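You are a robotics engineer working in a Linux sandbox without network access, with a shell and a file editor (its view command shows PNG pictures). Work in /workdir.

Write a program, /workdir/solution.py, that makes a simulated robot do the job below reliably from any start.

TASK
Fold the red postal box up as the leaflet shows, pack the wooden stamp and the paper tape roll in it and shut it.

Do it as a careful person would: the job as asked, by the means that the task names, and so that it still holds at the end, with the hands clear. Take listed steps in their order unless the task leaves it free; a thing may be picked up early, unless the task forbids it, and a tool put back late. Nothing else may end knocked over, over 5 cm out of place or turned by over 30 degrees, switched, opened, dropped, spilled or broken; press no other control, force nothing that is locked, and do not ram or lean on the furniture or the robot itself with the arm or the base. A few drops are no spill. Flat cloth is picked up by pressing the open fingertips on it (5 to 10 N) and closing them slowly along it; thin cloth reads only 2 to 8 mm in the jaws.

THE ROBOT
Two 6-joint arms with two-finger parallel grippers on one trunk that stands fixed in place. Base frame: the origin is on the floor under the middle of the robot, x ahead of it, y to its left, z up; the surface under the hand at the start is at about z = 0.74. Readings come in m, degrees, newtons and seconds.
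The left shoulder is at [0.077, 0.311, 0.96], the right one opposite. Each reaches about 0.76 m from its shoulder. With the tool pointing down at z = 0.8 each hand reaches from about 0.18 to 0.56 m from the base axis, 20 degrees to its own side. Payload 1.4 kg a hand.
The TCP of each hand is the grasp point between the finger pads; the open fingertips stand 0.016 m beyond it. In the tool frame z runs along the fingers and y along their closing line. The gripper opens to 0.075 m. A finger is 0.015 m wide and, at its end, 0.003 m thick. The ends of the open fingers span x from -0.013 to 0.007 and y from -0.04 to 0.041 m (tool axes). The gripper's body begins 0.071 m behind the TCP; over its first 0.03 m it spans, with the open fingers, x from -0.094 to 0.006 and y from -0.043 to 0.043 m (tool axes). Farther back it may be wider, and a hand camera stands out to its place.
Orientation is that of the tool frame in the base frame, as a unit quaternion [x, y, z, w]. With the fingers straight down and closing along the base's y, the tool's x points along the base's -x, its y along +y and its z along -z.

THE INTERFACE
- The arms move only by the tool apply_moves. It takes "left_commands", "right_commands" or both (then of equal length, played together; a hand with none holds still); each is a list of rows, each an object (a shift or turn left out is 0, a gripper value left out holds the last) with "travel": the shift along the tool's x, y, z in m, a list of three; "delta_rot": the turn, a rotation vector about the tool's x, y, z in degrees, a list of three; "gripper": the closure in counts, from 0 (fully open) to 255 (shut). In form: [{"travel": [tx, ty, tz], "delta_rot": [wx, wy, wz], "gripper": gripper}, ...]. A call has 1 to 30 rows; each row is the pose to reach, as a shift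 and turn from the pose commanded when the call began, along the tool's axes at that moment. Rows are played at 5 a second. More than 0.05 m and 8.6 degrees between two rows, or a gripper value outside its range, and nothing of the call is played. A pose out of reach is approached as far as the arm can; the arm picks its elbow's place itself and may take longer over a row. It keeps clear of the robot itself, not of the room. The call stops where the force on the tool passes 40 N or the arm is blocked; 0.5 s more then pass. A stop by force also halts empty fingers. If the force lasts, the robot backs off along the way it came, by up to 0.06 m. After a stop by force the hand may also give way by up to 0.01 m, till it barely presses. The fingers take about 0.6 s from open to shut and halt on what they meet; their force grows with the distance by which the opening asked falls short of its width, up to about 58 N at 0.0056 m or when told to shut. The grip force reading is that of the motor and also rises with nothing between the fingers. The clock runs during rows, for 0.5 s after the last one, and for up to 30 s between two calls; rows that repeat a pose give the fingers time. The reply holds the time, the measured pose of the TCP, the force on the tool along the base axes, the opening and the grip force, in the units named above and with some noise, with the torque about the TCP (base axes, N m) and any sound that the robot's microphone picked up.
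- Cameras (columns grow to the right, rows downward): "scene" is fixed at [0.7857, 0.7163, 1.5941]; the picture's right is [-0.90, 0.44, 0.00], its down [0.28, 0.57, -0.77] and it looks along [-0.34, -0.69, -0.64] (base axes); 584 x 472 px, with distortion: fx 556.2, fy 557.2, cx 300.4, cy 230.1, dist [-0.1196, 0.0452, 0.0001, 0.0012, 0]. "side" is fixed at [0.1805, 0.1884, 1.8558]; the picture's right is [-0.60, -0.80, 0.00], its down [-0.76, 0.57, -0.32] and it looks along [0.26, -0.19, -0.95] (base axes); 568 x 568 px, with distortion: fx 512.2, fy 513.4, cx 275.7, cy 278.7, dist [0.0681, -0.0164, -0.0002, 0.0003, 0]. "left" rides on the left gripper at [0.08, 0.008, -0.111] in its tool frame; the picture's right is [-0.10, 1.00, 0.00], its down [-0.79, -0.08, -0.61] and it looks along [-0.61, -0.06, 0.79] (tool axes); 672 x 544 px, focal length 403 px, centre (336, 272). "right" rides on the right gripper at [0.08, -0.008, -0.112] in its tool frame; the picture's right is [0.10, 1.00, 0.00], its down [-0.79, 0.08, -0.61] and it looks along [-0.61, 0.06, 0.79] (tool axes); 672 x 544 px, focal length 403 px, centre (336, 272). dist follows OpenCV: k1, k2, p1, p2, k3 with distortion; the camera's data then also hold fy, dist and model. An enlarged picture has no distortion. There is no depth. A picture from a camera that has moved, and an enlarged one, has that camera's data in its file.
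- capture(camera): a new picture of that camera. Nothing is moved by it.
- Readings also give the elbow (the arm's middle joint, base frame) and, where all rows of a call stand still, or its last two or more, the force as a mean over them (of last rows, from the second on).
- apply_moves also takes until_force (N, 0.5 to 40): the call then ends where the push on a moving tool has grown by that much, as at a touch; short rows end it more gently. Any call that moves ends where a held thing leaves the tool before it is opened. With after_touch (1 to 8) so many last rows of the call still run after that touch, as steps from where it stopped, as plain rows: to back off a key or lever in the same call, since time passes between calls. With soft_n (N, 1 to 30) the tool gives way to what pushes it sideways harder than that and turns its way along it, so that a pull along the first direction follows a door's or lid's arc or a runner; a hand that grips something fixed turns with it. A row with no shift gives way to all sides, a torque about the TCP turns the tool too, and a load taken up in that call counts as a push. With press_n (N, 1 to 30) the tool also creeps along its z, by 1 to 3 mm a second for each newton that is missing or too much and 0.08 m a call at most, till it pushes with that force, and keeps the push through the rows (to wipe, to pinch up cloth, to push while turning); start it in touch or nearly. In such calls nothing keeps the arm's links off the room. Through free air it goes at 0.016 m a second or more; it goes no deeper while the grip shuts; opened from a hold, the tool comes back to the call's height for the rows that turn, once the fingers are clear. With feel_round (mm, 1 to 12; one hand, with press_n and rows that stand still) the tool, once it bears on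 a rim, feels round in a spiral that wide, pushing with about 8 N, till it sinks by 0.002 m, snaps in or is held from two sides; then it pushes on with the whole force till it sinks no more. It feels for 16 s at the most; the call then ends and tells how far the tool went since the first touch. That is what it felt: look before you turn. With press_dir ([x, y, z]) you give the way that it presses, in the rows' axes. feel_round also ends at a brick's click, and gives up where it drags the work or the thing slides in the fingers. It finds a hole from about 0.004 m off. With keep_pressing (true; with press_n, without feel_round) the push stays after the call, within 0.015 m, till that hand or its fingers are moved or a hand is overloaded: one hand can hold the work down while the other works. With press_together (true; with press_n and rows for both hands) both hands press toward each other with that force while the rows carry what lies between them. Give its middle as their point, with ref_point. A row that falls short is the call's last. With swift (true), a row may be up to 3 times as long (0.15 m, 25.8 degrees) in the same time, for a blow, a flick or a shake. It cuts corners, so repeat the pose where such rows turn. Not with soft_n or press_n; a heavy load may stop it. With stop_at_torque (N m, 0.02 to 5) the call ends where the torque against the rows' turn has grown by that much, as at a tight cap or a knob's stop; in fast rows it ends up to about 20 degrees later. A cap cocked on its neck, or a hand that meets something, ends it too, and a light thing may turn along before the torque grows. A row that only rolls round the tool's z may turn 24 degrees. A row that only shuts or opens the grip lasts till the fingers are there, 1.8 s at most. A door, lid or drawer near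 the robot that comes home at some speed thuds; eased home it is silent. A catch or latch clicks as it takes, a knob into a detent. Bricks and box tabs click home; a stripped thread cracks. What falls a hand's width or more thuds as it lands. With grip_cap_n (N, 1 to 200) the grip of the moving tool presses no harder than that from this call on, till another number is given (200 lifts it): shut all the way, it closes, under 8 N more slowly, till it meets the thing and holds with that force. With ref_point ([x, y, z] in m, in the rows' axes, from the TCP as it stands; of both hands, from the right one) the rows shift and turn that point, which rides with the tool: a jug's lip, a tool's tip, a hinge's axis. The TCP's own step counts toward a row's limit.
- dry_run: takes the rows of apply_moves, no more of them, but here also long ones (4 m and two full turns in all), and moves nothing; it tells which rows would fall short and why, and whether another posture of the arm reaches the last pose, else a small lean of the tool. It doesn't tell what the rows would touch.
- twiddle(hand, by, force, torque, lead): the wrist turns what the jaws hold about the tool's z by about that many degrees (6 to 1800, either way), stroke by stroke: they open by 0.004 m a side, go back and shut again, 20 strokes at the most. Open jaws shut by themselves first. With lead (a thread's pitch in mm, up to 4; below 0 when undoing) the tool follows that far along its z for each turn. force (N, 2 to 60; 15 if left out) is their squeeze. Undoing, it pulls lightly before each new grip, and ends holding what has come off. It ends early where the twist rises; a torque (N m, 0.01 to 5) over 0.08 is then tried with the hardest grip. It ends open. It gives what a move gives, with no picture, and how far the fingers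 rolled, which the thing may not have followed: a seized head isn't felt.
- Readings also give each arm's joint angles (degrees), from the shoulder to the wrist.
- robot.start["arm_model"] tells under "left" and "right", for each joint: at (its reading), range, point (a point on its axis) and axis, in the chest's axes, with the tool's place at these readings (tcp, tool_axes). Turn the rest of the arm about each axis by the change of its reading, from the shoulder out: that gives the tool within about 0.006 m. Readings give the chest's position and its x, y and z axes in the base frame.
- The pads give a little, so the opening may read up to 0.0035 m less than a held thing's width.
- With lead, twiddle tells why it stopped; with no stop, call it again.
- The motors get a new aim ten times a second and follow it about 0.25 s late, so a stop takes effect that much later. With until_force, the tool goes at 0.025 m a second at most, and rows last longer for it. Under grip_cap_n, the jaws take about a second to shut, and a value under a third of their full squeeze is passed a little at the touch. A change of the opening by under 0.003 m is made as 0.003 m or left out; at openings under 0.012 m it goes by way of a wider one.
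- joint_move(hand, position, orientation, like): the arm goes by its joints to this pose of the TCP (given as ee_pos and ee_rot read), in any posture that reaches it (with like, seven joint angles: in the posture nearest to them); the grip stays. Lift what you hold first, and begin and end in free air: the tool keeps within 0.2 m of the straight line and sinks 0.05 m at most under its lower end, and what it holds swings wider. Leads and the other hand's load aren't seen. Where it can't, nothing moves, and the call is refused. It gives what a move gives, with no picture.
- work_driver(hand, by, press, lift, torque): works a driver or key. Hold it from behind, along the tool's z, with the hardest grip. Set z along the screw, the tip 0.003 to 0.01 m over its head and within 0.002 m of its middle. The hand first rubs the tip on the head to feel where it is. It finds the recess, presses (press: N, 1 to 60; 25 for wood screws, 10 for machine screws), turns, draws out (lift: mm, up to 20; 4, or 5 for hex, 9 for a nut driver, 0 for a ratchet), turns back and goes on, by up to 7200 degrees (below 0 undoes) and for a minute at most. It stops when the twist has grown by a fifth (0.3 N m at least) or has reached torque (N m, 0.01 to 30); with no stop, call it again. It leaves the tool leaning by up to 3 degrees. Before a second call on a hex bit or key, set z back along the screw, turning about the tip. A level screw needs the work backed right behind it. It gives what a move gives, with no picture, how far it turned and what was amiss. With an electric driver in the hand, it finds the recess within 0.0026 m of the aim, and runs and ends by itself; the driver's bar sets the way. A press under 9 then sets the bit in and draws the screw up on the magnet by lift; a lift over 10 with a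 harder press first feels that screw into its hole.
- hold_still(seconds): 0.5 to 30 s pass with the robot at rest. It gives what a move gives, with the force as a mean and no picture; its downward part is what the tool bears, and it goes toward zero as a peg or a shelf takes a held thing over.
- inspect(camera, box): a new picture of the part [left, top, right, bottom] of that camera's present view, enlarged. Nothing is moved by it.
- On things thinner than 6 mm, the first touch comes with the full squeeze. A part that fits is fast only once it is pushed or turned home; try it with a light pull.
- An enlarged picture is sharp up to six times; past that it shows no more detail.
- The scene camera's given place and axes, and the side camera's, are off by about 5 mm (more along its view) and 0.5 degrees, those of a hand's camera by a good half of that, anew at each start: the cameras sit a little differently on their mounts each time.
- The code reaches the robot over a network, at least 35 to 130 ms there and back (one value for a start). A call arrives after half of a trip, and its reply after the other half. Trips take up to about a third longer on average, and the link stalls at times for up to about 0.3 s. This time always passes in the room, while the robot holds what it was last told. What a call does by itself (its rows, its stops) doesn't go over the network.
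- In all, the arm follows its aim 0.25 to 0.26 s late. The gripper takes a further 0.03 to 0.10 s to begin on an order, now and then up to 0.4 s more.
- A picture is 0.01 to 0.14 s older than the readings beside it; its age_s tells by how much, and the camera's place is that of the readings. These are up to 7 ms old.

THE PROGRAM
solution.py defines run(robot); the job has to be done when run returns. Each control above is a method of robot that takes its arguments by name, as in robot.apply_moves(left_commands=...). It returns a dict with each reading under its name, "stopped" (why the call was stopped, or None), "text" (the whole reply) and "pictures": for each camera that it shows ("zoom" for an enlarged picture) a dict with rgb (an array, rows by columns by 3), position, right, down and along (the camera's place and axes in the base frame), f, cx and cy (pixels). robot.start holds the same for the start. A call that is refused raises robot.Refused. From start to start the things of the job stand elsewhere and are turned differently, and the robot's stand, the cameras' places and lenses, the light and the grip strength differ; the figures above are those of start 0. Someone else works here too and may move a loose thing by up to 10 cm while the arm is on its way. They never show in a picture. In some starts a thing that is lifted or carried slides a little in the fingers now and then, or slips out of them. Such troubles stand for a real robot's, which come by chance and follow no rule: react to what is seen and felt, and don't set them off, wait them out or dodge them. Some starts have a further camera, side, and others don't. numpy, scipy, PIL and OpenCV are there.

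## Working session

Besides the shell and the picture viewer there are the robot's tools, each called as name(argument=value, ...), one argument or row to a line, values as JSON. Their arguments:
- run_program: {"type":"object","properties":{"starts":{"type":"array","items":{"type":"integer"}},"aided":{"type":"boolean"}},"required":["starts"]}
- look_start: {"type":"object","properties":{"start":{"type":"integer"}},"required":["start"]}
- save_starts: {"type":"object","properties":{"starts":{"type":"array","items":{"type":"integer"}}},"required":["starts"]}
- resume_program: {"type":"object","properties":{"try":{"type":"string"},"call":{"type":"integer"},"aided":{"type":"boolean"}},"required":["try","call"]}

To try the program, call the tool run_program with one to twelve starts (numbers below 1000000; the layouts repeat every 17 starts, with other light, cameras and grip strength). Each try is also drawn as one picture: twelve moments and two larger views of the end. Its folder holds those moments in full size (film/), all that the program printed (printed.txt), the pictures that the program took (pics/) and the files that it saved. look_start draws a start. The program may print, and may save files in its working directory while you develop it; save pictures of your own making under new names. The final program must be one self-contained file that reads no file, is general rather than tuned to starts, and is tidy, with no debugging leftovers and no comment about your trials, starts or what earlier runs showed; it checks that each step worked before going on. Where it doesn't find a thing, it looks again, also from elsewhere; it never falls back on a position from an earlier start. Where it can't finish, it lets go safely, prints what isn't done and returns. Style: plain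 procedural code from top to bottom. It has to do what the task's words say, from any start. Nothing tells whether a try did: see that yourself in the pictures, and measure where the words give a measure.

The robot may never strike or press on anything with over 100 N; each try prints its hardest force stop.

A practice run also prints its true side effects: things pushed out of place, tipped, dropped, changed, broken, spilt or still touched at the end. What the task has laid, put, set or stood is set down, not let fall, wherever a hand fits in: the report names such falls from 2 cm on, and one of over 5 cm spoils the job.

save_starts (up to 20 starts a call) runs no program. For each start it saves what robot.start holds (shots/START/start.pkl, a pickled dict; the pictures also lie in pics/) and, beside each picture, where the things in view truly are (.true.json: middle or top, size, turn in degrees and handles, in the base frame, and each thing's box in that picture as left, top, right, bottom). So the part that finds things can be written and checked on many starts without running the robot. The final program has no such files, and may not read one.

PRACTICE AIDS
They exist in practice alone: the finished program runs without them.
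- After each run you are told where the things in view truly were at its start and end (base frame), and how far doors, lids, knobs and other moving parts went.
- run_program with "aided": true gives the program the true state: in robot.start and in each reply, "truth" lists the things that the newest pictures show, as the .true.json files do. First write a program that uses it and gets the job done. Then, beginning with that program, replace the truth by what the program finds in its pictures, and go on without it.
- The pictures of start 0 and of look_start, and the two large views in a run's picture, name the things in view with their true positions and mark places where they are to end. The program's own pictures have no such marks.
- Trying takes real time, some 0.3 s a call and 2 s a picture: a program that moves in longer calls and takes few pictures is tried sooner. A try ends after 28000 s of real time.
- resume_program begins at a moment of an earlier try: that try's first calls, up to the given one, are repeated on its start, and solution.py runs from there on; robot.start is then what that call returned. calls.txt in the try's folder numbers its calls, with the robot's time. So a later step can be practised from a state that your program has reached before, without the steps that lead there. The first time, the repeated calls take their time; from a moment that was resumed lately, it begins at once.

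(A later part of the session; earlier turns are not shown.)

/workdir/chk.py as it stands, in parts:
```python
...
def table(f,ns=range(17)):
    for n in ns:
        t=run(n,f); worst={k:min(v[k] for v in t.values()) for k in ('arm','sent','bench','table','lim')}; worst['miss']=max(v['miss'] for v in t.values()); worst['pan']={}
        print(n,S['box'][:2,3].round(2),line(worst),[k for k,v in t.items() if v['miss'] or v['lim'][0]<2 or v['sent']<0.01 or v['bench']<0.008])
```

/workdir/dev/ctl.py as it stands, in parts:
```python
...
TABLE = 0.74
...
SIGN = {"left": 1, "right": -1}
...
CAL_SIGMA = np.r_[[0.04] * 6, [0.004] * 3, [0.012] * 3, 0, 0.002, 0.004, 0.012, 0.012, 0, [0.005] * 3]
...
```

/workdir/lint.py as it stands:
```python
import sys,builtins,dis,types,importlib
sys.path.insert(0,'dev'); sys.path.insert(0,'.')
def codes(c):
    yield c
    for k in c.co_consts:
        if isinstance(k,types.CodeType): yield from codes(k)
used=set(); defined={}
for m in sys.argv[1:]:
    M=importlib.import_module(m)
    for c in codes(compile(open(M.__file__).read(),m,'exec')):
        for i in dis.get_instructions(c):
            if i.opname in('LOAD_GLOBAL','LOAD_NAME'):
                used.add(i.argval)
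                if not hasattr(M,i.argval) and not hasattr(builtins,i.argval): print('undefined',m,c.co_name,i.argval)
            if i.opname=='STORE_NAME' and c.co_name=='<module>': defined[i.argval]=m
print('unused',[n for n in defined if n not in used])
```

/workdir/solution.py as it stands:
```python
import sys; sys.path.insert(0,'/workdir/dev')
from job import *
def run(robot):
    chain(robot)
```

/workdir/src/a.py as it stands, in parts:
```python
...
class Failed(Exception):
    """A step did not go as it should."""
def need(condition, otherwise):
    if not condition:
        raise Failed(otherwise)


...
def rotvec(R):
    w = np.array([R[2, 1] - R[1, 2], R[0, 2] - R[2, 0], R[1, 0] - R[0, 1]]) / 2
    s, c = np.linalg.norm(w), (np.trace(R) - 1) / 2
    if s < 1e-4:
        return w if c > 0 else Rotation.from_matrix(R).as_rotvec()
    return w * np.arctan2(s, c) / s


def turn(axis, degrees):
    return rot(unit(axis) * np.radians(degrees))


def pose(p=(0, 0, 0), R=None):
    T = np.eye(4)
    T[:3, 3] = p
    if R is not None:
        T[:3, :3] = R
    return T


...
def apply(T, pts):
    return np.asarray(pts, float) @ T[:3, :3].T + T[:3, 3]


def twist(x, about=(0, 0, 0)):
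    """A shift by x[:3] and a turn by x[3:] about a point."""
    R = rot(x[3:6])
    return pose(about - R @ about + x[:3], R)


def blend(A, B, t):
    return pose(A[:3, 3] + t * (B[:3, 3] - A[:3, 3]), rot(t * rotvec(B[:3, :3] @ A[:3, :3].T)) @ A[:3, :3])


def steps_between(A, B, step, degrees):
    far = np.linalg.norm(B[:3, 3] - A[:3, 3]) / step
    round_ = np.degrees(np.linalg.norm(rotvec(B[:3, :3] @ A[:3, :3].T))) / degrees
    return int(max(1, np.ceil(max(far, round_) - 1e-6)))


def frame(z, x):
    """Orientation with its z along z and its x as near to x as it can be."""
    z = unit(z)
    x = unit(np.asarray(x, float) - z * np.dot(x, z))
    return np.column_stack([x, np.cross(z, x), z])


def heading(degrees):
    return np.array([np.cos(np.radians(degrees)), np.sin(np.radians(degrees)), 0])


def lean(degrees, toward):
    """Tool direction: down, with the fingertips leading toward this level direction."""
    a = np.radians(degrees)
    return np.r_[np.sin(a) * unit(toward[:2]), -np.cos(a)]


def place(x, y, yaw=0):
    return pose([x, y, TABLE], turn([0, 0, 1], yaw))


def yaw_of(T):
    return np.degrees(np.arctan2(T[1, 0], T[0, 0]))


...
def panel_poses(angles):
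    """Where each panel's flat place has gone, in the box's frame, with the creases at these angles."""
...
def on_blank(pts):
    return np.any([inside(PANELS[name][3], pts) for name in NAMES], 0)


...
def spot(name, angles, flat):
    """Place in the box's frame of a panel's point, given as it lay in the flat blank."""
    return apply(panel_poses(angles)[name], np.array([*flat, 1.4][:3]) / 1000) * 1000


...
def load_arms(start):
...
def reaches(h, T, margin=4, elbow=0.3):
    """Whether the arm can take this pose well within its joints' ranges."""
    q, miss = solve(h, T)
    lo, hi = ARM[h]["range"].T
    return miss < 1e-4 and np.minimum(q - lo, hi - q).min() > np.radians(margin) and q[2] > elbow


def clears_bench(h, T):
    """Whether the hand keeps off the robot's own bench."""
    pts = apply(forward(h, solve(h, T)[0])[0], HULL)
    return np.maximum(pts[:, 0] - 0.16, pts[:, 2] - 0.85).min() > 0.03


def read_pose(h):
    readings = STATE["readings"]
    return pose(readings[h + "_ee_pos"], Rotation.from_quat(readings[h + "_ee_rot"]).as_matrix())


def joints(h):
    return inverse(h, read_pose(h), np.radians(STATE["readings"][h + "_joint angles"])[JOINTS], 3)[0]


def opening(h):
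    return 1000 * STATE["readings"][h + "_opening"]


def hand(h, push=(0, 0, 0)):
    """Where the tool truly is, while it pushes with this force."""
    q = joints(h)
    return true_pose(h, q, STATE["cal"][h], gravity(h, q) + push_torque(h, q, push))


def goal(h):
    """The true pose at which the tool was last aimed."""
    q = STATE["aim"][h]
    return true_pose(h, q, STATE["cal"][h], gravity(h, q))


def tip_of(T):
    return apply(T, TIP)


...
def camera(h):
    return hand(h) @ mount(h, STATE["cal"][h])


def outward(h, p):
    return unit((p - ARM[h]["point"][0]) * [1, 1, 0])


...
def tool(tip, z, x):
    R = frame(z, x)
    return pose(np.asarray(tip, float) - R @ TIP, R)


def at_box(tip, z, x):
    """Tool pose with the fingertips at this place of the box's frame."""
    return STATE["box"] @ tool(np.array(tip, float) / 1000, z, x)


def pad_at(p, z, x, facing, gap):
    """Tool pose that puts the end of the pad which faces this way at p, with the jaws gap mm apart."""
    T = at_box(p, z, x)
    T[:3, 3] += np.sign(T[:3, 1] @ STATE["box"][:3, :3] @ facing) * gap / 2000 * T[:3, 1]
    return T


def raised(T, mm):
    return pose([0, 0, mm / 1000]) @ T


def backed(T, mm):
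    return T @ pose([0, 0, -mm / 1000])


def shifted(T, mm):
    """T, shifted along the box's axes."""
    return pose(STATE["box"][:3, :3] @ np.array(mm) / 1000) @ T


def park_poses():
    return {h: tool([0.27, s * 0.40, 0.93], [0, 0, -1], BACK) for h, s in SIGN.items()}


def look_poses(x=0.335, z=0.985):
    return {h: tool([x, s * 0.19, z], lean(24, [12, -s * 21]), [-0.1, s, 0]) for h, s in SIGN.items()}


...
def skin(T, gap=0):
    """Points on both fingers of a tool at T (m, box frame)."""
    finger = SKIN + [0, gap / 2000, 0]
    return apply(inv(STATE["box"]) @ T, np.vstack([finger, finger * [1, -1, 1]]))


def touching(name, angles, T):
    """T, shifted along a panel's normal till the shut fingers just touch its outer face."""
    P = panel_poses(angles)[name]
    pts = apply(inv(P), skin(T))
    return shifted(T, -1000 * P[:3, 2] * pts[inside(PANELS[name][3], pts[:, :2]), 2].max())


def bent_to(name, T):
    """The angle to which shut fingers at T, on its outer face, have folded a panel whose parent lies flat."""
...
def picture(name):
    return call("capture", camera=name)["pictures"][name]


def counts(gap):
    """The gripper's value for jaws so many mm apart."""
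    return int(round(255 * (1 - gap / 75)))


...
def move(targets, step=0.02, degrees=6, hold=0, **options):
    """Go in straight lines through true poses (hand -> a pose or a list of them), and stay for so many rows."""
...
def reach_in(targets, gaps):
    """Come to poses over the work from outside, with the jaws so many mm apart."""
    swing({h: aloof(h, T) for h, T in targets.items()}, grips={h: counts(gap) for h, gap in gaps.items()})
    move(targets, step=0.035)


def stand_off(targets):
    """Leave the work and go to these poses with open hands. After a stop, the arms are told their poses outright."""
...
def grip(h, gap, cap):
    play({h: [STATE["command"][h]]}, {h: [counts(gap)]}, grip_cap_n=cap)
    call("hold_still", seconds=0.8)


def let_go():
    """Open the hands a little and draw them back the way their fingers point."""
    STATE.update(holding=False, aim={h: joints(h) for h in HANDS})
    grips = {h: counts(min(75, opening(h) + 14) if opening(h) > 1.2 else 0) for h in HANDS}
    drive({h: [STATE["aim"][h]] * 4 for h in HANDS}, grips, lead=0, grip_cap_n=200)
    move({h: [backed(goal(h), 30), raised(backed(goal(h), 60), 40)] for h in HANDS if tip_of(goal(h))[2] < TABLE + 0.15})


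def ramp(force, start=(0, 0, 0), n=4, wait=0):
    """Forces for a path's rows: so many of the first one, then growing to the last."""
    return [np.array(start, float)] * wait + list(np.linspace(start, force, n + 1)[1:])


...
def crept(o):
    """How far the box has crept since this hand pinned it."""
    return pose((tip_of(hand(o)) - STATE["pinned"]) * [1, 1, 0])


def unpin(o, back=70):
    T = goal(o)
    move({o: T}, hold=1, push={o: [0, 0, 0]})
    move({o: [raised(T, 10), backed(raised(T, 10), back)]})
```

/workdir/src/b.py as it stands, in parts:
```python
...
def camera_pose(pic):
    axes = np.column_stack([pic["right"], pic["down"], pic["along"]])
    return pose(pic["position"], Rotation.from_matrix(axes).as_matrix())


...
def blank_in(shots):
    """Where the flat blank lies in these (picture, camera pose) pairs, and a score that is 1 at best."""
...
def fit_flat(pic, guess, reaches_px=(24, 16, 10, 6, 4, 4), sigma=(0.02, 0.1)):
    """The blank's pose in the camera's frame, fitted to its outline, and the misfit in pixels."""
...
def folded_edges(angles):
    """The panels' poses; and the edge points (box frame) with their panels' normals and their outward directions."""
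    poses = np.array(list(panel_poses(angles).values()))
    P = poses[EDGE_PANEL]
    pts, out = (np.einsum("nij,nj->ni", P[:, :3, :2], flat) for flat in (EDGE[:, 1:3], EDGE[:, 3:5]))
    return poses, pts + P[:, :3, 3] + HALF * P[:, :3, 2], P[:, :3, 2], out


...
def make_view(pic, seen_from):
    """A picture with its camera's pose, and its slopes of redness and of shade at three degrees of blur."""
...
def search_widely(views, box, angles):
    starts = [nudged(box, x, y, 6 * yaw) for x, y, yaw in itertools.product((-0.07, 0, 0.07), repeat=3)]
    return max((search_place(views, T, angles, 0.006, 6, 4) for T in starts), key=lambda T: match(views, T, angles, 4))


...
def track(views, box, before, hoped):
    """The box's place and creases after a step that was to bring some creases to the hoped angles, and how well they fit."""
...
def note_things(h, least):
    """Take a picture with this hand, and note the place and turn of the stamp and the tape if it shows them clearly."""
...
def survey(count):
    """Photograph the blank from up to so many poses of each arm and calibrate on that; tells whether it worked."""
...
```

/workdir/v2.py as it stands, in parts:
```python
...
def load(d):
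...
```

```bash
cd /workdir/src; cat > c.py <<'E'
# ---------------------------------------------------------------- Moving the box

def drag(to, down):
    """Slide the flat blank to this place, held by its side edges between fingertips that bear so hard on the table."""
    box, holds = STATE["box"], {}
    for h, s in SIGN.items():
        for x, ahead in itertools.product((35, 10, 55), (0, 12, 24, -10)):
            G = holds[h] = at_box((x, s * 130.6, 0.5), lean(np.hypot(ahead, 14), [ahead, -s * 14]), BACK)
            if all(reaches(h, T, 8) and clears_bench(h, T) for T in (G, raised(G, 50), to @ inv(box) @ G)):
                break

    def wide(out, up):
        return {h: shifted(holds[h], (0, s * out, up)) for h, s in SIGN.items()}

    def squeeze(*forces):
        return {h: [np.array([0, -s * inward, -downward]) for inward, downward in forces] for h, s in SIGN.items()}

    reach_in(wide(9, 50), {h: 0 for h in HANDS})
    move(wide(9, 5), hold=1)
    move(wide(8, 0), step=0.002, hold=4, push=squeeze(*[(0, share * (down + 1)) for share in (0, 0, 0, 0.3, 0.7, 1)]))
    move(holds, step=0.003, hold=8, push=squeeze(*[(inward, down + 1) for inward in (1, 2, 3, 4, 5, 6, 6)], (6, down)))
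    log(tline(), where("left"), where("right"))  #D
    need(lag("left")[1] - lag("right")[1] < 22, "the fingers rode over the card's edge")

    steps = max(steps_between(G, to @ inv(box) @ G, 0.01, 2.5) for G in holds.values())
    path = [inv(box) @ blend(box, to, t) for t in np.linspace(0, 1, steps + 1)[1:]]
    force = {h: forces[0] for h, forces in squeeze((6, down)).items()}
    move({h: [box @ T @ inv(box) @ holds[h] for T in path] for h in HANDS}, hold=3,
         push={h: [T[:3, :3] @ force[h] for T in path] for h in HANDS})
    STATE["box"], holds = to, {h: to @ inv(box) @ holds[h] for h in HANDS}

    extra = {h: np.zeros(3) for h in HANDS}
    for _ in range(3):
        log(tline(), where("left"), where("right"))  #D
        behind = {h: np.array([lag(h)[0], (lag("left")[1] + lag("right")[1]) / 2, 0]) for h in HANDS}
        if np.abs(list(behind.values())).max() < 4:
            break
        extra = {h: np.clip(extra[h] + 0.12 * behind[h], -6, 6) for h in HANDS}
        move(holds, push={h: force[h] + extra[h] for h in HANDS}, hold=3)
    holds = {h: shifted(holds[h], lag(h) * [-1, 0, 0]) for h in HANDS}
    move(holds, push=squeeze((4, 0), (2, 0), (0, 0)), hold=2)
    move({h: [wide(8, 4)[h], wide(12, 50)[h]] for h in HANDS})


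def take_sides(x, pitch):
    """Pinch the two upright sides at this place along them; returns the hands' poses."""
    holds, p = {}, np.radians(pitch)
    for h, s in SIGN.items():
        as_if_flat = tool([x / 1000, s * 0.102, HALF], (np.sin(p), -s * np.cos(p), 0), BACK)
        holds[h] = STATE["box"] @ panel_poses({h + " side": 88})[h + " side"] @ as_if_flat
    reach_in({h: raised(holds[h], 55) for h in HANDS}, {h: 40 for h in HANDS})
    move(holds, hold=2)
    move(holds, grips={h: 255 for h in HANDS}, hold=4)
    log(tline(), where("left"), where("right"))  #D
    need(min(map(opening, HANDS)) > 0.4, "the sides are not in the jaws")
    return holds


def leave_sides():
    holds = {h: goal(h) for h in HANDS}
    move(holds, grips={h: counts(30) for h in HANDS}, hold=3)
    move({h: raised(holds[h], 55) for h in HANDS})


def carry(to):
    """Slide the box to this place by its sides."""
    holds = take_sides(10, 8)
    move({h: to @ inv(STATE["box"]) @ holds[h] for h in HANDS}, step=0.012, degrees=3, hold=3)
    STATE["box"] = to
    log(tline(), where("left"), where("right"))  #D
    leave_sides()


# ---------------------------------------------------------------- Folding

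def tipped(holds, angles, hinge, slide):
    """The hands' paths as the box is tipped through these angles about an edge of its floor, which slides by so many mm."""
    origin, box = np.array([hinge / 1000, 0, HALF]), STATE["box"]
    tips = [twist(np.array([along / 1000, 0, 0, 0, np.sign(hinge) * np.radians(a), 0]), origin)
            for a, along in zip(angles, slide * np.asarray(angles) ** 2)]
    return {h: [box @ T @ inv(box) @ holds[h] for T in tips] for h in HANDS}


def tip_front():
    """Crease the front wall by tipping the box onto it, so that its edge afterwards stands off the table."""
    holds, slide = take_sides(36, -5), 52 / 68 ** 2
    for first, last in ((0, 30), (30, 68)):
        move(tipped(holds, np.linspace(first, last, 7)[1:], -69.2, slide), push={h: [0, 0, -2.5] for h in HANDS}, hold=3)
        log(tline(), where("left"), where("right"))  #D
    move(tipped(holds, np.linspace(68, 0, 12), -69.2, slide), hold=2)
    leave_sides()


def tip_back():
    """Crease the back wall in the same way."""
    holds, slide = take_sides(42, 42), -65 / 72 ** 2
    move(tipped(holds, np.linspace(0, 72, 13)[1:], 69.2, slide), push={h: [0, 0, -2] for h in HANDS}, hold=12)
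    log(tline(), where("left"), where("right"))  #D
    move(tipped(holds, np.linspace(72, 0, 12), 69.2, slide), hold=2)
    leave_sides()


def fold_side(h):
    """Lift a side by pushing on its edge, get a finger under it and fold it well past upright."""
    o, s = OTHER[h], SIGN[h]
    rest, inward, gap = STATE["angles"][h + " side"], [0, -s, 0], 42
    holder = at_box((0, -s * 20, 2), lean(27, [0, s]), BACK)

    def finger(y, z, tilt):
        return pad_at((0, s * y, z), lean(tilt, inward), BACK, inward, gap)

    def under(a, out=0):
        tilt = np.interp(a, [60, 100, 140], [30, 25, 27])
        r, deep = np.interp(a, [60, 90], [46.8, 32]), np.interp(a, [15, 30, 60, 90], [8, 12, 12, 0])
        c, t = np.radians(a), np.radians(tilt)
        return finger(out + 81.6 + r * np.cos(c) + 1.4 * np.sin(c) - deep * np.sin(t),
                      1.4 + r * np.sin(c) - 1.4 * np.cos(c) - deep * np.cos(t), tilt)

    def force(a):
        c, along = np.radians(a), np.interp(a, [15, 30, 60], [4, 2.5, 0])
        across = np.interp(a, [15, 30, 90, 135, 150], [2.5, 4.5, 5, 5, 14])
        return [0, -s * (along * np.cos(c) + across * np.sin(c)), across * np.cos(c) - along * np.sin(c)]

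    first = max(15, rest - 4)
    start = finger(137, 6, 7) if rest < 11 else under(first, 15)
    reach_in({o: raised(holder, 75), h: raised(start, 64)}, {o: 0, h: gap})
    move({o: raised(holder, 8), h: start}, hold=1)
    if rest < 11:
        move({o: holder, h: finger(136, 0, 7)}, step=0.003, hold=5,
             push={o: ramp([0, 0, -22], wait=3), h: ramp([0, 0, -6], wait=3)})
        move({o: holder, h: finger(128, 0, 7)}, step=0.002, hold=4,
             push={o: ramp([0, s * 7, -22], [0, 0, -22], wait=4), h: ramp([0, -s * 15, -6], [0, 0, -6], wait=4)})
        log(where(o), where(h))  #D
        edge = [finger(81.6 + 46.8 * np.cos(a), 46.8 * np.sin(a), 7) for a in np.radians([10, 20, 30, 40, 48, 54, 54, 54])]
        forces = [[0, -s * f, up] for f, up in ((15, 3), (15, 3), (14, 2), (12, 1), (9, 1), (7, 1), (5, 0), (3, 0), (0, 0))]
        move({h: edge + [finger(135, 42, 12)]}, step=0.03, push={h: forces}, hold=1)
        log(tline(), where(h))  #D
        move({o: holder, h: [finger(144, 16, 30), finger(138, 5, 30)]}, step=0.015, push={o: [0, 0, -22]}, hold=1)
    else:
        pin(o, holder, [0, 0, -22])
    move({o: holder, h: under(first)}, step=0.004, hold=2,
         push={o: ramp([0, s * 3, -22], [0, 0, -22], wait=3), h: ramp([0, -s * 4, 0.5], wait=3, n=3)})
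    log(tline(), where(h))  #D
    angles = np.linspace(first, 150, int((150 - first) / 5) + 1)
    move({h: [under(a) for a in angles]}, push={h: [force(a) for a in angles]}, step=0.03, degrees=8)
    call("hold_still", seconds=14)
    log(tline(), where(h))  #D
    move({h: [under(a) for a in range(140, 74, -13)] + [finger(115, 75, 20)]}, step=0.03, degrees=8)
    unpin(o)


def fold_ear(h, end):
    """Sweep a front or back ear in, far past square, while the other hand pins the floor."""
    o, s = OTHER[h], SIGN[h]
    name, is_front = f"{h} {end} ear", end == "front"
    if is_front:
        holder = at_box((54, -s * 25, 2), lean(27, [-10, s * 25]), -heading(s * 5))
    else:
        holder = at_box((-25, -s * 33, 2), lean(18, [0, s]), -heading(-s * 5))

    def behind(a, clear=0):
        angles = {h + " side": 88 if is_front else 89, name: a}
        ahead = np.array([(1 if is_front else -1) * np.sin(np.radians(a)), -s * np.cos(np.radians(a)), 0])
        if is_front:
            T = at_box(spot(name, angles, (-108, s * np.interp(a, [20, 90], [93, 112]))), lean(22, ahead), -heading(s * 52))
        else:
            T = at_box(spot(name, angles, (104, s * 108)), lean(14, [0.6, -s]), -heading(s * 10))
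        return shifted(touching(name, angles, T), -clear * ahead)

    before, over, last = (12, 55, 80) if is_front else (10, 45, 78)
    first = STATE["angles"][name] - before
    reach_in({o: raised(holder, 75), h: raised(behind(first, 14), over)}, {o: 0, h: 0})
    move({o: raised(holder, 8), h: behind(first, 10)}, hold=1)
    pin(o, holder, [0, 0, -18])
    move({h: [behind(a) for a in np.arange(160, first, -7)[::-1]]}, hold=12)
    log(tline(), where(h))  #D
    move({h: [behind(a) for a in range(140, 79, -12)] + [behind(last, 3), raised(behind(last, 3), 40)]})
    unpin(o)


def follow(h, rows, chunk=3):
    """Push along rows of (pose, force, gap), a few at a time, harder where the tool trails, and go with the box if it creeps."""
    extra = np.zeros(3)
    for i in range(0, len(rows), chunk):
        poses, forces, gaps = zip(*rows[i:i + chunk])
        move({h: [crept(OTHER[h]) @ T for T in poses]}, step=0.05, degrees=12,
             push={h: np.array(forces) + extra}, grips={h: [counts(gap) for gap in gaps]})
        extra = np.clip(extra + 0.12 * lag(h), -3, 3)
        log(tline(), where(h), extra.round(1), on_card(h))  #D


def roll_over(h):
    """Raise the front wall, roll the inner wall over the ears and down, and press its tabs into the slots."""
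    o, s = OTHER[h], SIGN[h]
    front, top, inner = (STATE["angles"][name] for name in ("front", "top", "inner"))
    holder = at_box((42, -s * 36, 2), lean(20, [0, s]), -heading(s * 10))

    def contact(a, b, c):
        """Fingertip place and tilt behind the inner wall's edge, with the three creases at these angles."""
        slope = a + b + c
        tilt = np.interp(slope, [30, 60, 90, 185, 215], [0, 15, 20, 14, 0])
        inward = np.radians(max(slope, 99 - tilt))
        edge = spot("inner", dict(front=a, top=b, inner=c), (-170, s * 42, 0))
        return edge + 14 * np.array([np.cos(inward), 0, -np.sin(inward)]) + [np.interp(slope, [130, 180], [-2.2, 0]), 0, 1.5], tilt

    def jaws(p, tilt, gap):
        R = turn([0, -1, 0], tilt) @ frame(lean(14, [0, -s]), [0, s, 0])
        return pad_at(p, R[:, 2], R[:, 0], BACK, gap)

    def row(a, b, c, force, gap):
        return jaws(*contact(a, b, c), gap), force, gap

    def across(slope):
        return np.array([np.sin(np.radians(slope)), 0, np.cos(np.radians(slope))])

    def span(b, c):
        return contact(90, b, c)[0][0] + 72

    wide = 70 if top > 35 else 0
    start = shifted(jaws(*contact(front, top, inner), wide), -9 * across(max(90, front + top + inner)))
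    reach_in({o: raised(holder, 75), h: raised(start, 55)}, {o: 0, h: wide})
    move({o: raised(holder, 8), h: start}, hold=1)
    pin(o, holder, [0, 0, -22])

    # One finger leads the inner wall over; its mate comes down outside the front wall, and the two close on both walls.
    if wide:
        states = np.linspace([front, top + 3, inner + 3, wide], [90, 86, 60, span(86, 60)], 12)
        follow(h, [row(a, b, c, 4.5 * across(a + b + c - 22), gap) for a, b, c, gap in states])
        inner = 52
    else:
        follow(h, [row(a, top + 4, inner + 3, 3 * across(a + (top + inner) / 2), 0) for a in np.linspace(front, 90, 10)], 5)
        inner = max(inner, 10)
        follow(h, [row(90, b, inner, 5 * across(90 + b + inner) + [0.8, 0, 0], gap)
                   for b, gap in zip(np.linspace(top + 12, 86, 9), np.linspace(12, 100, 9).clip(0, 72))])
        follow(h, [row(90, 88, inner + 2, 6 * across(180 + inner) + [f, 0, 0], gap)
                   for f, gap in zip((1, 1, 2, 3, 4), np.linspace(66, span(88, inner) + 1, 5))], 5)
    follow(h, [row(90, 90, c, [3.5, 0, -1 - 7.5 * np.cos(np.radians(c))], span(90, c))
               for c in np.arange(76, inner + 4, -7)[::-1]])
    for _ in range(3):
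        move({h: crept(o) @ jaws((-41.5, s * 42, 11), 0, 29)}, step=0.004, grips={h: counts(29)}, push={h: [3, 0, -3]}, hold=4)
        log(tline(), where(h), on_card(h))  #D
        bite = crept(o) @ jaws((-61, s * 42, 11), 0, 9.5)
        move({h: bite}, step=0.004, grips={h: 255}, push={h: [3.5, 0, 0]}, hold=7)
        log(tline(), where(h), on_card(h))  #D
        if opening(h) < 11.5:
            break
    if not 7 < opening(h) < 11.5:
        move({h: [shifted(bite, (-10, 0, 10)), shifted(bite, (-10, 0, 80))]}, grips={h: 0})
        unpin(o)
        raise Failed("the inner wall is not in the jaws")

    # With the walls held lightly, the other hand presses on their top till both tabs have clicked.
    move({h: bite}, push={h: [1, 0, 0]}, grips={h: 255}, hold=3, grip_cap_n=10)
    presser = crept(o) @ at_box((-64, -s * 62, 50), lean(27, [-8, s * 26]), -heading(-s * 10))
    unpin(o)
    move({o: [shifted(presser, (60, -s * 25, 30)), raised(presser, 25), raised(presser, 7)]}, hold=1)
    pin(o, presser, [0, 0, -12])
    for force in (18, 23, 28):
        move({o: presser}, push={o: [0, 0, -force]}, hold=5)
        log(force, tline(), STATE["heard"], where(o))  #D
        if STATE["heard"].count("click") > 1:
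            break
    move({h: goal(h)}, grips={h: counts(28)}, hold=4, grip_cap_n=200)
    move({h: [raised(goal(h), 10), backed(raised(goal(h), 10), 70)]}, grips={h: counts(40)})
    unpin(o, 40)


def steer(h, name, finger_at, tangent, a, top, usual):
    """Push a panel round its crease, aiming only a little ahead of where the finger has got to; returns angle and force."""
    extra, force = np.zeros(3), usual
    box, STATE["pinned"] = STATE["box"], tip_of(hand(OTHER[h]))
    trail = []  #D
    for _ in range(22):
        aim = a + np.interp(top - a, [25, 45], [8, 16])
        push = force * tangent((a + aim) / 2)
        move({h: [finger_at((a + aim) / 2), finger_at(aim)]}, push={h: push + extra}, step=0.05, degrees=12)
        STATE["box"] = crept(OTHER[h]) @ box
        last, a = a, max(a - 10, bent_to(name, hand(h, push)))
        if STATE.get("offline"): a = aim  #D
        behind, along = lag(h, push), tangent(a)
        force = np.clip(force + 0.2 * behind @ along, 1, usual + (1 if a > last + 7 else 5))
        extra = np.clip(extra + 0.15 * (behind - along * (behind @ along)), -3, 3)
        trail.append(f"{a:.0f}/{force:.1f}:" + f"{true_angles().get(name, 0):.0f}")  #D
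        if a > top:
            break
    log(*trail, where(h), tline(), STATE["box"][:2, 3] - box[:2, 3])  #D
    return a, force


def fold_lid_panel(h, name):
    """Fold the flap or a wing: the other hand presses the lid down over this hand's finger, which then swings the panel over."""
    o, s = OTHER[h], SIGN[h]
    is_flap, rise, rest = name == "flap", STATE["angles"]["back"], STATE["angles"][name]
    top, first, low, last = (116 if rest > 40 else 110, 44, 9, 46) if is_flap else (148, 32, 15, 74)
    first = max(first, rest - 18)

    def holder(back):
        p = spot("lid", dict(back=back), (198 if is_flap else 185, -s * 22, 2.8))
        return at_box(p - [0, 0, 0.8], lean(27, [0.65, s]), -heading(-s * (50 if is_flap else -5)))

    def finger_at(a):
        if is_flap:
            edge = np.interp(a, [40, 90], [274, 281]), s * np.interp(a, [40, 90, 130], [62.7, 60.6, 55]), 0
            R = frame(lean(np.interp(a, [0, 90, 150], [52, 50, 40]), [0.35, -s]), BACK)
        else:
            edge = 185, s * 116, 0
            R = frame(lean(np.interp(a, [20, 60, 100, 140], [48, 34, 27, 29]), [0.3, -s]), BACK)
        deep = np.interp(a, [40, 70, 120, 160], [22, 20, 13, 10] if is_flap else [21, 17, 14, 10])
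        centre = spot(name, {name: a}, edge) - R @ [6.5, np.sign(R[2, 1]) * (2.2 + deep / 6), 16 - deep]
        T = STATE["box"] @ pose(centre / 1000, R)
        return touching(name, {name: a}, T) if a > 100 else T

    def tangent(a):
        c = np.radians(a)
        return np.array([-np.sin(c), 0, np.cos(c)] if is_flap else [0, -s * np.sin(c), np.cos(c)])

    wedge = raised(finger_at(first), max(0, 3.5 - 1000 * skin(finger_at(first))[:, 2].min()))
    aside = shifted(wedge, (0, s * 35, 4))
    reach_in({o: raised(holder(rise), 45), h: shifted(aside, (0, s * 30, 60))}, {o: 0, h: 0})
    move({o: [raised(holder(rise), 5)] + [holder(b) for b in np.linspace(rise, low, 5)], h: aside}, hold=1)
    move({h: wedge}, step=0.01, hold=2)
    log(tline(), where(o), where(h))  #D
    light = {o: [0, s * 2.5, -3], h: [0, -s * 2.5, 2]}
    firm = {o: [3 if is_flap else 1, s * 2, -20], h: 4 * tangent(first) + [0, -s * 2, 0]}
    move({o: holder(0), h: wedge}, step=0.008, hold=3, push={o: light[o], h: ramp(light[h])})
    move({o: holder(0), h: wedge}, hold=4, push={k: ramp(firm[k], light[k]) for k in HANDS})
    log(tline(), where(o), where(h))  #D
    a, force = steer(h, name, finger_at, tangent, first, top, 7 if is_flap else 5.5)
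    move({h: finger_at(min(a, top + 8))}, push={h: 0.75 * force * tangent(a)})
    call("hold_still", seconds=np.interp(a, [112, 124], [4, 0.5]) if is_flap else 8)
    log(tline(), where(h))  #D
    move({h: [finger_at(a) for a in range(top - 10, last, -14)] + [backed(finger_at(last), 50)]})
    move({o: goal(o)}, push={o: [0, 0, 0]}, hold=1)
    move({o: [holder(b) for b in np.linspace(0, rise + 8, 6)] + [raised(holder(rise + 8), 50)]})


def shut(h):
    """One finger hooks the lid and lays it over; its mate then tucks the flap in, with the other hand as a stop behind the box."""
    o, s = OTHER[h], SIGN[h]
    back, flap = STATE["angles"]["back"], STATE["angles"]["flap"]
    rise = back + STATE["angles"]["lid"]
    holder = at_box((-66, -s * 66, 50), lean(27, [0.25, s]), heading(s * 145))

    def creases(a):
        """How the back wall and the lid share the lid's whole angle."""
        wall = np.interp(a, [rise, min(max(100, rise + 30), max(150, rise + 3))], [back, 90])
        return dict(back=wall, lid=a - wall)

    def on_lid(a, x=208):
        return spot("lid", creases(a), (x, s * 28, 0))

    def fork(p, tilt, aside, gap):
        R = turn([0, -1, 0], tilt) @ frame(lean(aside, [0, -s]), [0, s, 0])
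        return pad_at(p - 6.5 * R[:, 0], R[:, 2], R[:, 0], BACK, gap)

    def hook(a):
        tilt, aside = np.interp(a, [25, 60, 100, 155], [2, -3, -6, 2]), np.interp(a, [60, 120, 155], [46, 36, 33])
        if a >= 96:
            return fork(on_lid(a, np.interp(a, [96, 155], [221, 208])), tilt, aside, 74)
        edge = spot("lid", creases(a), (245, s * np.interp(a, [25, 96], [22, 40]), 0))
        return fork(edge + np.interp(a, [25, 60], [16, 24]) * np.array([np.sin(np.radians(tilt)), -s * 0.5, -1]), tilt, aside, 74)

    def tuck(states, force):
        """Hold lid and flap between the fingers through these pairs of their angles."""
        spans = [on_lid(a) - spot("flap", dict(creases(a), flap=f), (269, s * 28, 0)) for a, f in states]
        poses = [fork(on_lid(a), np.degrees(np.arctan2(d[2], d[0])), 33, np.linalg.norm(d)) for (a, _), d in zip(states, spans)]
        move({h: poses}, grips={h: [counts(np.linalg.norm(d)) for d in spans]}, push={h: force}, hold=2)
        log(force, tline(), where(h), lag(h, force).round(1))  #D

    start = shifted(hook(rise), (12 + max(0, 39 * np.cos(np.radians(rise + flap))), 0, 0))
    reach_in({o: raised(holder, 50), h: raised(start, 75)}, {o: 0, h: 74})
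    move({o: raised(holder, 6), h: start}, hold=1)
    pin(o, holder, [1, 0, -12])
    log(tline(), where(o), where(h))  #D
    angles = np.arange(156, min(rise, 150), -4)[::-1]
    move({h: [hook(a) for a in angles]}, push={h: [[-1.5 * np.sin(c), 0, 1.5 * np.cos(c)] for c in np.radians(angles)]}, hold=1)
    log(tline(), where(h), where(o))  #D

    unpin(o, 30)
    R = turn([0, 1, 0], 8) @ frame(lean(42, [0, s]), [0, -s, 0])
    stop = at_box((86, s * 36, 5), R[:, 2], R[:, 0])
    way_round = [shifted(stop, d) for d in ((18, -s * 200, 60), (18, -s * 60, 15), (12, 0, 10), (0, 0, 5))]
    move({o: [shifted(goal(o), (0, -s * 90, 10))] + way_round}, step=0.03)
    pin(o, stop, [0, 0, -12])
    log(tline(), where(h), where(o))  #D

    tuck([(157, f) for f in np.linspace(min(flap, 70) - 14, 78, 5)], [1.5, 0, -1.5])
    tuck([(157, f) for f in np.linspace(78, 104, 4)], [3, 0, -1.5])
    tuck(np.linspace((157, 104), (167, 99), 5), [3, 0, -3])
    for down in (4.5, 6, 7.5):
        if lag(h)[2] > -0.5:
            break
        tuck([(167, 99)], [3, 0, -down])

    # The finger on the flap comes away, and the one on the lid presses it home.
    gaps = np.linspace(42, 47, 6)
    move({h: [fork(on_lid(167), tilt, 33, gap) for tilt, gap in zip(np.linspace(20, -8, 6), gaps)]}, degrees=8, hold=1,
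         grips={h: [counts(gap) for gap in gaps]}, push={h: ramp([0.5, 0, -3], [2, 0, -3], 6)})
    log(tline(), where(h), where(o))  #D
    move({h: [fork(on_lid(a), -8, 33, 47) for a in np.linspace(168, 181, 8)]}, push={h: ramp([0, 0, -10], [0, 0, -3], 8)}, hold=10)
    log(tline(), where(h), where(o))  #D
    unpin(h, 150)
    unpin(o, 100)


def press_lid(h):
    """Press home a lid whose flap is already in."""
    now, home = (at_box(spot("lid", angles, (222, SIGN[h] * 8, 0)), lean(20, [0, -SIGN[h]]), BACK)
                 for angles in (STATE["angles"], dict(back=90, lid=90)))
    reach_in({h: raised(now, 35)}, {h: 0})
    move({h: raised(now, 4)})
    move({h: home}, step=0.003, push={h: ramp([0, 0, -11], n=10)}, hold=14)
    log(tline(), where(h))  #D
    unpin(h)


# ---------------------------------------------------------------- Moving the stamp and the tape

def grasp(h, name, to):
    """Tool poses to take this thing where it lies and to set it down at another place, and its width in the jaws."""
    at, yaw = STATE["things"][name]
    card, out = cKDTree(folded_edges(STATE["angles"])[1]), outward(h, at)

    def upon(p, ahead, tilt):
        return tool(p + [0, 0, 0.005] + (0.01 * np.tan(np.radians(tilt)) - 0.003) * ahead, lean(tilt, ahead), -ahead)

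    options = []
    for turned, tilt in itertools.product(range(0, 360, 90 if name == "stamp" else 15), (0, 12, 24, 36)):
        ahead, width = heading(yaw + turned), 44 if name == "tape" else 54 if turned % 180 else 42
        if ahead @ out > -0.2:
            take = upon(at, ahead, tilt)
            tight = max(0, 8 - 1000 * card.query(skin(take, 75))[0].min())
            cost = tilt + 0.15 * np.degrees(np.arccos(min(ahead @ out, 1))) + 0.5 * width + 8 * tight
            options.append((cost, take, upon(to, outward(h, to), tilt), width))
    for _, take, put, width in sorted(options, key=lambda option: option[0]):
        if all(reaches(h, T) for T in (take, raised(take, 70), put, raised(put, 70))):
            return take, put, width
    raise Failed(f"the {name} is out of reach")


def shift_thing(name, to, over):
    """Take the stamp or the tape, carry it so many mm high and set it down at this place."""
    things = STATE["things"]
    h = "left" if things[name][0][1] > STATE["box"][1, 3] else "right"
    take, put, width = grasp(h, name, to)
    stand_off({**park_poses(), h: raised(take, 85)})
    for height in (70, 30, 30):
        was = things.pop(name)[0]
        note_things(h, 0.65)
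        need(name in things, f"the {name} is not under the hand")
        take, put, width = grasp(h, name, to)
        if np.linalg.norm(things[name][0] - was) > 0.012 or (height > 30 and goal(h)[:3, 0] @ take[:3, 0] < 0.9):
            move({h: [raised(goal(h), max(1, 70 + 1000 * (take - goal(h))[2, 3])), raised(take, 70)]}, hold=1)
        elif height == 30:
            break
        move({h: raised(take, 30)}, hold=1)
    move({h: take}, hold=2)
    grip(h, 0, 20)
    log(width, where(h), STATE["readings"][h + "_grip_force"])  #D
    del things[name]
    need(abs(opening(h) - width) < 7, f"the {name} is not in the jaws")

    STATE["holding"] = True
    up, across = raised(take, over), raised(put, over)
    has_room = over < 20 or tip_of(take)[1] * SIGN[h] > 0.17
    move({h: [raised(take, 12), blend(up, across, 0.2), across] if has_room else [up, across]}, hold=1)
    need(abs(opening(h) - width) < 7, f"the {name} has slipped")
    move({h: [raised(put, 8), put]}, step=0.012, hold=1)
    move({h: put}, push={h: [0, 0, -2.5]}, hold=2)
    STATE["holding"] = False
    log(where(h))  #D
    grip(h, min(75, width + 16), 200)
    move({h: raised(put, 80)}, hold=1)
    note_things(h, 0.6)


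E
cat > d.py <<'E'
# ---------------------------------------------------------------- Doing a step and checking it

FRONT_X, LID_X = 0.384, 0.333  # where the box stands while its front and its lid are folded
PACKED_AT = {"stamp": (0.005, 0.032, 0.003), "tape": (0.005, -0.034, 0.003)}


def look(hoped={}):
    """See from both hands where the box stands and how its creases are folded; if that is unclear, look from elsewhere."""
    for poses in (look_poses(), look_poses(0.355, 1.01), look_poses(0.305, 1.01)):
        stand_off(poses)
        views = [make_view(picture(h), camera(h) @ STATE["trim"][h]) for h in HANDS]
        box, angles, fit = track(views, STATE["box"], STATE["angles"], hoped)
        if fit < 0.62:
            log("low fit", fit)  #D
            box, angles, fit = track(views, search_widely(views, STATE["box"], angles), STATE["angles"], hoped)
        if fit < 0.62:
            box, angles, fit = track(views, box, angles, {name: a for name, a in angles.items() if LOCKED.get(name) != a})
        log_look(views, box, angles, fit, hoped)  #D
        if fit > 0.55:
            STATE.update(box=box, angles=angles)
            return
    raise Failed("the box cannot be made out")


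def attempt(step, *args):
    """Do a step, and get clear if it goes wrong."""
    STATE["heard"] = ""
    log("DO", step.__name__, *[a for a in args if isinstance(a, str)])  #D
    try:
        step(*args)
    except Failed as why:
        print(f"{step.__name__}: {why}"[:120])
        log("FAILED", why)  #D
        let_go()


def off_by(x):
    """How far the box is from standing straight ahead at this distance; 1 is near enough for any step."""
    D = inv(place(x, 0)) @ STATE["box"]
    return max(np.abs(D[:2, 3]).max() / 0.007, abs(yaw_of(D)) / 2.5)


def bring_to(x):
    for within in (1, 2.5, 2.5):
        if off_by(x) > within:
            attempt(carry, place(x, 0))
            look()
    need(off_by(x) < 4, "the box could not be moved to its place")


def fold(name, least, x, step, *args, hoped):
    """Repeat a step, with the box at this distance, till the named crease stays folded far enough."""
    for _ in range(3):
        if STATE["angles"][name] < least:
            if x:
                bring_to(x)
            attempt(step, *args)
            look(hoped)
    need(STATE["angles"][name] >= least - 5, f"the {name} panel is not folded")


def find_blank(count):
    """Find the flat blank, first with the fixed cameras, else with the hands' too, and calibrate both arms on it."""
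    for poses in (None, look_poses(), look_poses(0.355, 1.01)):
        stand_off(poses or park_poses())
        shots = [(pic, camera_pose(pic)) for pic in map(picture, STATE["fixed"])]
        STATE["box"], score = blank_in(shots + [(picture(h), camera(h)) for h in poses or ()])
        log("blank", score, STATE["box"][:2, 3], yaw_of(STATE["box"]))  #D
        if poses:
            stand_off(park_poses())
        if score > 0.4 and survey(count):
            regauge()  #D
            return
    raise Failed("the flat box was not found")


def seek(name):
    """Where the stamp or the tape lies; looked for from one place after another, unless it is known."""
    for x, y in ((0.32, 0.24), (0.42, 0.3), (0.25, 0.4), (0.34, 0.13), (0.38, 0.45), (0.45, 0.15)):
        if name not in STATE["things"]:
            stand_off({h: tool([x, s * y, 0.97], lean(max(0, x - 0.34) * 150, [1, 0]), BACK) for h, s in SIGN.items()})
            for h in HANDS:
                note_things(h, 0.6)
    need(name in STATE["things"], f"the {name} was not found")
    return STATE["things"][name][0]


def clear_way(to):
    """Put the stamp and the tape aside if the blank, or a hand, would meet them on the way to this place."""
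    def room(p):
        pts = np.array([apply(inv(blend(STATE["box"], to, t)), p)[:2] for t in np.linspace(0, 1, 6)])
        return 0 if on_blank(pts).any() else cKDTree(RIM[:, 1:3]).query(pts)[0].min()

    for name, wanted in (("stamp", 0.064), ("tape", 0.052)):
        for _ in range(3):
            at = seek(name)
            if room(at) < wanted:
                s = 1 if at[1] > STATE["box"][1, 3] else -1
                spots = [np.array([x, s * y, TABLE]) for x in (0.33, 0.37, 0.41) for y in np.arange(0.22, 0.47, 0.02)]
                attempt(shift_thing, name, min(spots, key=lambda p: np.linalg.norm(p - at) + (room(p) < wanted + 0.015)), 14)
        need(room(seek(name)) >= wanted, f"the {name} lies in the way")


def is_packed(name):
    return np.all(np.abs(apply(inv(STATE["box"]), seek(name))[:2]) < [0.04, 0.055])


# ---------------------------------------------------------------- The job

def lay_out():
    """Bring the flat blank to where both hands work best, and calibrate there."""
    find_blank(4)
    nearest = apply(STATE["box"], np.insert(RIM[:, 1:3], 2, 0, 1))[:, 0].min()
    STATE["shut_x"] = np.clip(nearest + 0.078, 0.335, 0.352)  # the table reaches at least as near as the blank lay
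    for down in (2, 3, 4):
        clear_way(place(FRONT_X, 0))
        if off_by(FRONT_X) > 1.5:
            attempt(drag, place(FRONT_X, 0), down)
        find_blank(8)
        if off_by(FRONT_X) < 2:
            break
    need(off_by(FRONT_X) < 4, "the flat box could not be brought in front")
    stand_off(look_poses())
    for h in HANDS:
        pic, expected = picture(h), inv(camera(h)) @ STATE["box"]
        seen, misfit = fit_flat(pic, expected, (10, 6, 4, 4), (0.002, 0.006))
        if misfit < 0.6:
            STATE["trim"][h] = expected @ inv(seen)
        log("trim", misfit, STATE["trim"][h][:3, 3] * 1000, np.degrees(rotvec(STATE["trim"][h][:3, :3])))  #D


def make_sides():
    for h in ("right", "left"):
        fold(h + " side", 81, None, fold_side, h, hoped={h + " side": 86, h + " front ear": -15, h + " back ear": -15})


def make_front():
    for h in ("right", "left"):
        fold(h + " front ear", 75, FRONT_X, fold_ear, h, "front", hoped={h + " front ear": 86})
    fold("front", 22, FRONT_X, tip_front, hoped=dict(front=30))
    fold("front", 85, FRONT_X, roll_over, "right", hoped=dict(front=89, top=90, inner=90))


def make_back():
    for h in ("right", "left"):
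        fold(h + " back ear", 75, LID_X, fold_ear, h, "back", hoped={h + " back ear": 85})
    fold("back", 20, LID_X, tip_back, hoped=dict(back=28))


def make_lid():
    fold("flap", 56, LID_X, fold_lid_panel, "right", "flap", hoped=dict(flap=63, back=27))
    for h in ("right", "left"):
        fold(h + " wing", 83, LID_X, fold_lid_panel, h, h + " wing", hoped={h + " wing": 88, "back": 25})


def pack():
    bring_to(STATE["shut_x"])
    for _ in range(4):
        for name, p in PACKED_AT.items():
            if not is_packed(name):
                attempt(shift_thing, name, apply(STATE["box"], p), 56)
    for name in PACKED_AT:
        need(is_packed(name), f"the {name} is not in the box")
        log("packed", name, apply(inv(STATE["box"]), seek(name)), STATE["things"][name][1])  #D
    look()


def lid_angle():
    return STATE["angles"]["back"] + STATE["angles"]["lid"]


def close_lid():
    for _ in range(3):
        if lid_angle() < 160:
            need(STATE["angles"]["flap"] > 50 and off_by(STATE["shut_x"]) < 5, "the flap could not be tucked in")
            attempt(shut, "left")
            look(dict(back=88, lid=94, flap=85))
        elif lid_angle() < 175:
            attempt(press_lid, "left")
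            look(dict(back=88, lid=94))
    need(lid_angle() >= 175, "the lid is not shut")


def begin(robot):
    load_arms(robot.start)
    pictures = robot.start["pictures"]
    STATE.update(robot=robot, readings=robot.start, heard="", holding=False, adrift=False, sights=[], places=[], things={},
                 box=place(0, 0), angles={name: 0.0 for name in NAMES[1:]}, fixed=[name for name in pictures if name not in HANDS])
    STATE.update(command={h: read_pose(h) for h in HANDS}, aim={h: joints(h) for h in HANDS}, way={h: np.zeros(6) for h in HANDS},
                 cal={h: np.zeros(len(CAL_SIGMA)) for h in HANDS}, trim={h: np.eye(4) for h in HANDS},
                 mount={h: inv(read_pose(h)) @ camera_pose(pictures[h]) for h in HANDS})


def run(robot):
    todo = [(lay_out, "laying out the flat box"),
            (make_sides, "folding up the sides"),
            (make_front, "folding and locking the front wall"),
            (make_back, "folding the back ears and wall"),
            (make_lid, "folding the flap and the wings"),
            (pack, "packing the stamp and the tape"),
            (close_lid, "shutting the lid")]
    todo = resumed(robot, todo) or begin(robot) or todo  #D
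    begin(robot)  #F
    try:
        while todo:
            log("STEP", todo[0][0].__name__)  #D
            todo[0][0]()
            todo.pop(0)
        print("The box is folded, packed and shut.")
    except (Failed, robot.Refused) as why:
        print(f"Stopped: {why}. Not done:", "; ".join(what for _, what in todo))
        log("GAVE UP", why)  #D
    try:
        if todo:
            let_go()
        stand_off(park_poses())
    except (Failed, robot.Refused) as why:
        print(f"The hands could not be parked: {why}")
    snap()  #D
E
cat > dbg.py <<'E'


# ---- development only
import pickle, os, glob
np.set_printoptions(suppress=True)
S = STATE
_f = []
RESUME = None

def log(*a):
    if S.get("offline"): return
    if not _f: _f.append(open('log.txt', 'a'))
    s = ' '.join(np.array2string(x, precision=4, suppress_small=True, max_line_width=200) if isinstance(x, np.ndarray) else (f'{x:.4g}' if isinstance(x, float) else str(x)) for x in a)
    _f[0].write(f"[{S.get('n',0)}] " + s + '\n'); _f[0].flush()

def truth():
    return {t['name'].replace('red postal box ', ''): t for t in S.get('truth', [])}

def tline():
    out = []
    for n, t in truth().items():
        if 'now' in t:
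            if abs(t['now'] - S.setdefault('told', {}).get(n, 0)) > 1.5:
                S['told'][n] = t['now']; out.append(f"{n.replace('left ','L').replace('right ','R').replace(' ','')}={t['now']:.0f}")
        elif n == 'red postal box':
            b = f"box={t['centre'][0]:.3f},{t['centre'][1]:.3f},{t['yaw']+90:.0f},t{t['tilt']}"
            if S.get('toldbox') != b: out.insert(0, b)
            S['toldbox'] = b
    return ' '.join(out)

def snap():
    if S.get("offline"): return
    os.makedirs('st', exist_ok=True)
    d = {k: v for k, v in S.items() if k != 'robot'}
    d['readings'] = {k: v for k, v in S['readings'].items() if k != 'pictures'}
    pickle.dump(dict(S=d, ARM=ARM), open(f"st/{S.get('n', 0)}.pkl", 'wb'))

_call = call
def call(name, **kw):
    snap()
    S['n'] = S.get('n', 0) + 1
    r = _call(name, **kw)
    S['truth'] = r.get('truth', [])
    for t in S['truth']:
        if 'now' in t: S.setdefault('now', {})[t['name'].replace('red postal box ', '')] = t['now']
    if r.get('stopped'): log('STOPPED', r['stopped'][:110])
    for k in r:
        if not (k.startswith(('left_', 'right_', 'chest')) or 'joints allow' in k or 'times;' in k or k.startswith(('stops so far', 'stopped')) or k in ('text', 'clock', 'truth', 'pictures', 'taken')): log('KEY', k[:40], str(r[k])[:110])
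    return r

def resumed(robot, todo):
    if not RESUME: return None
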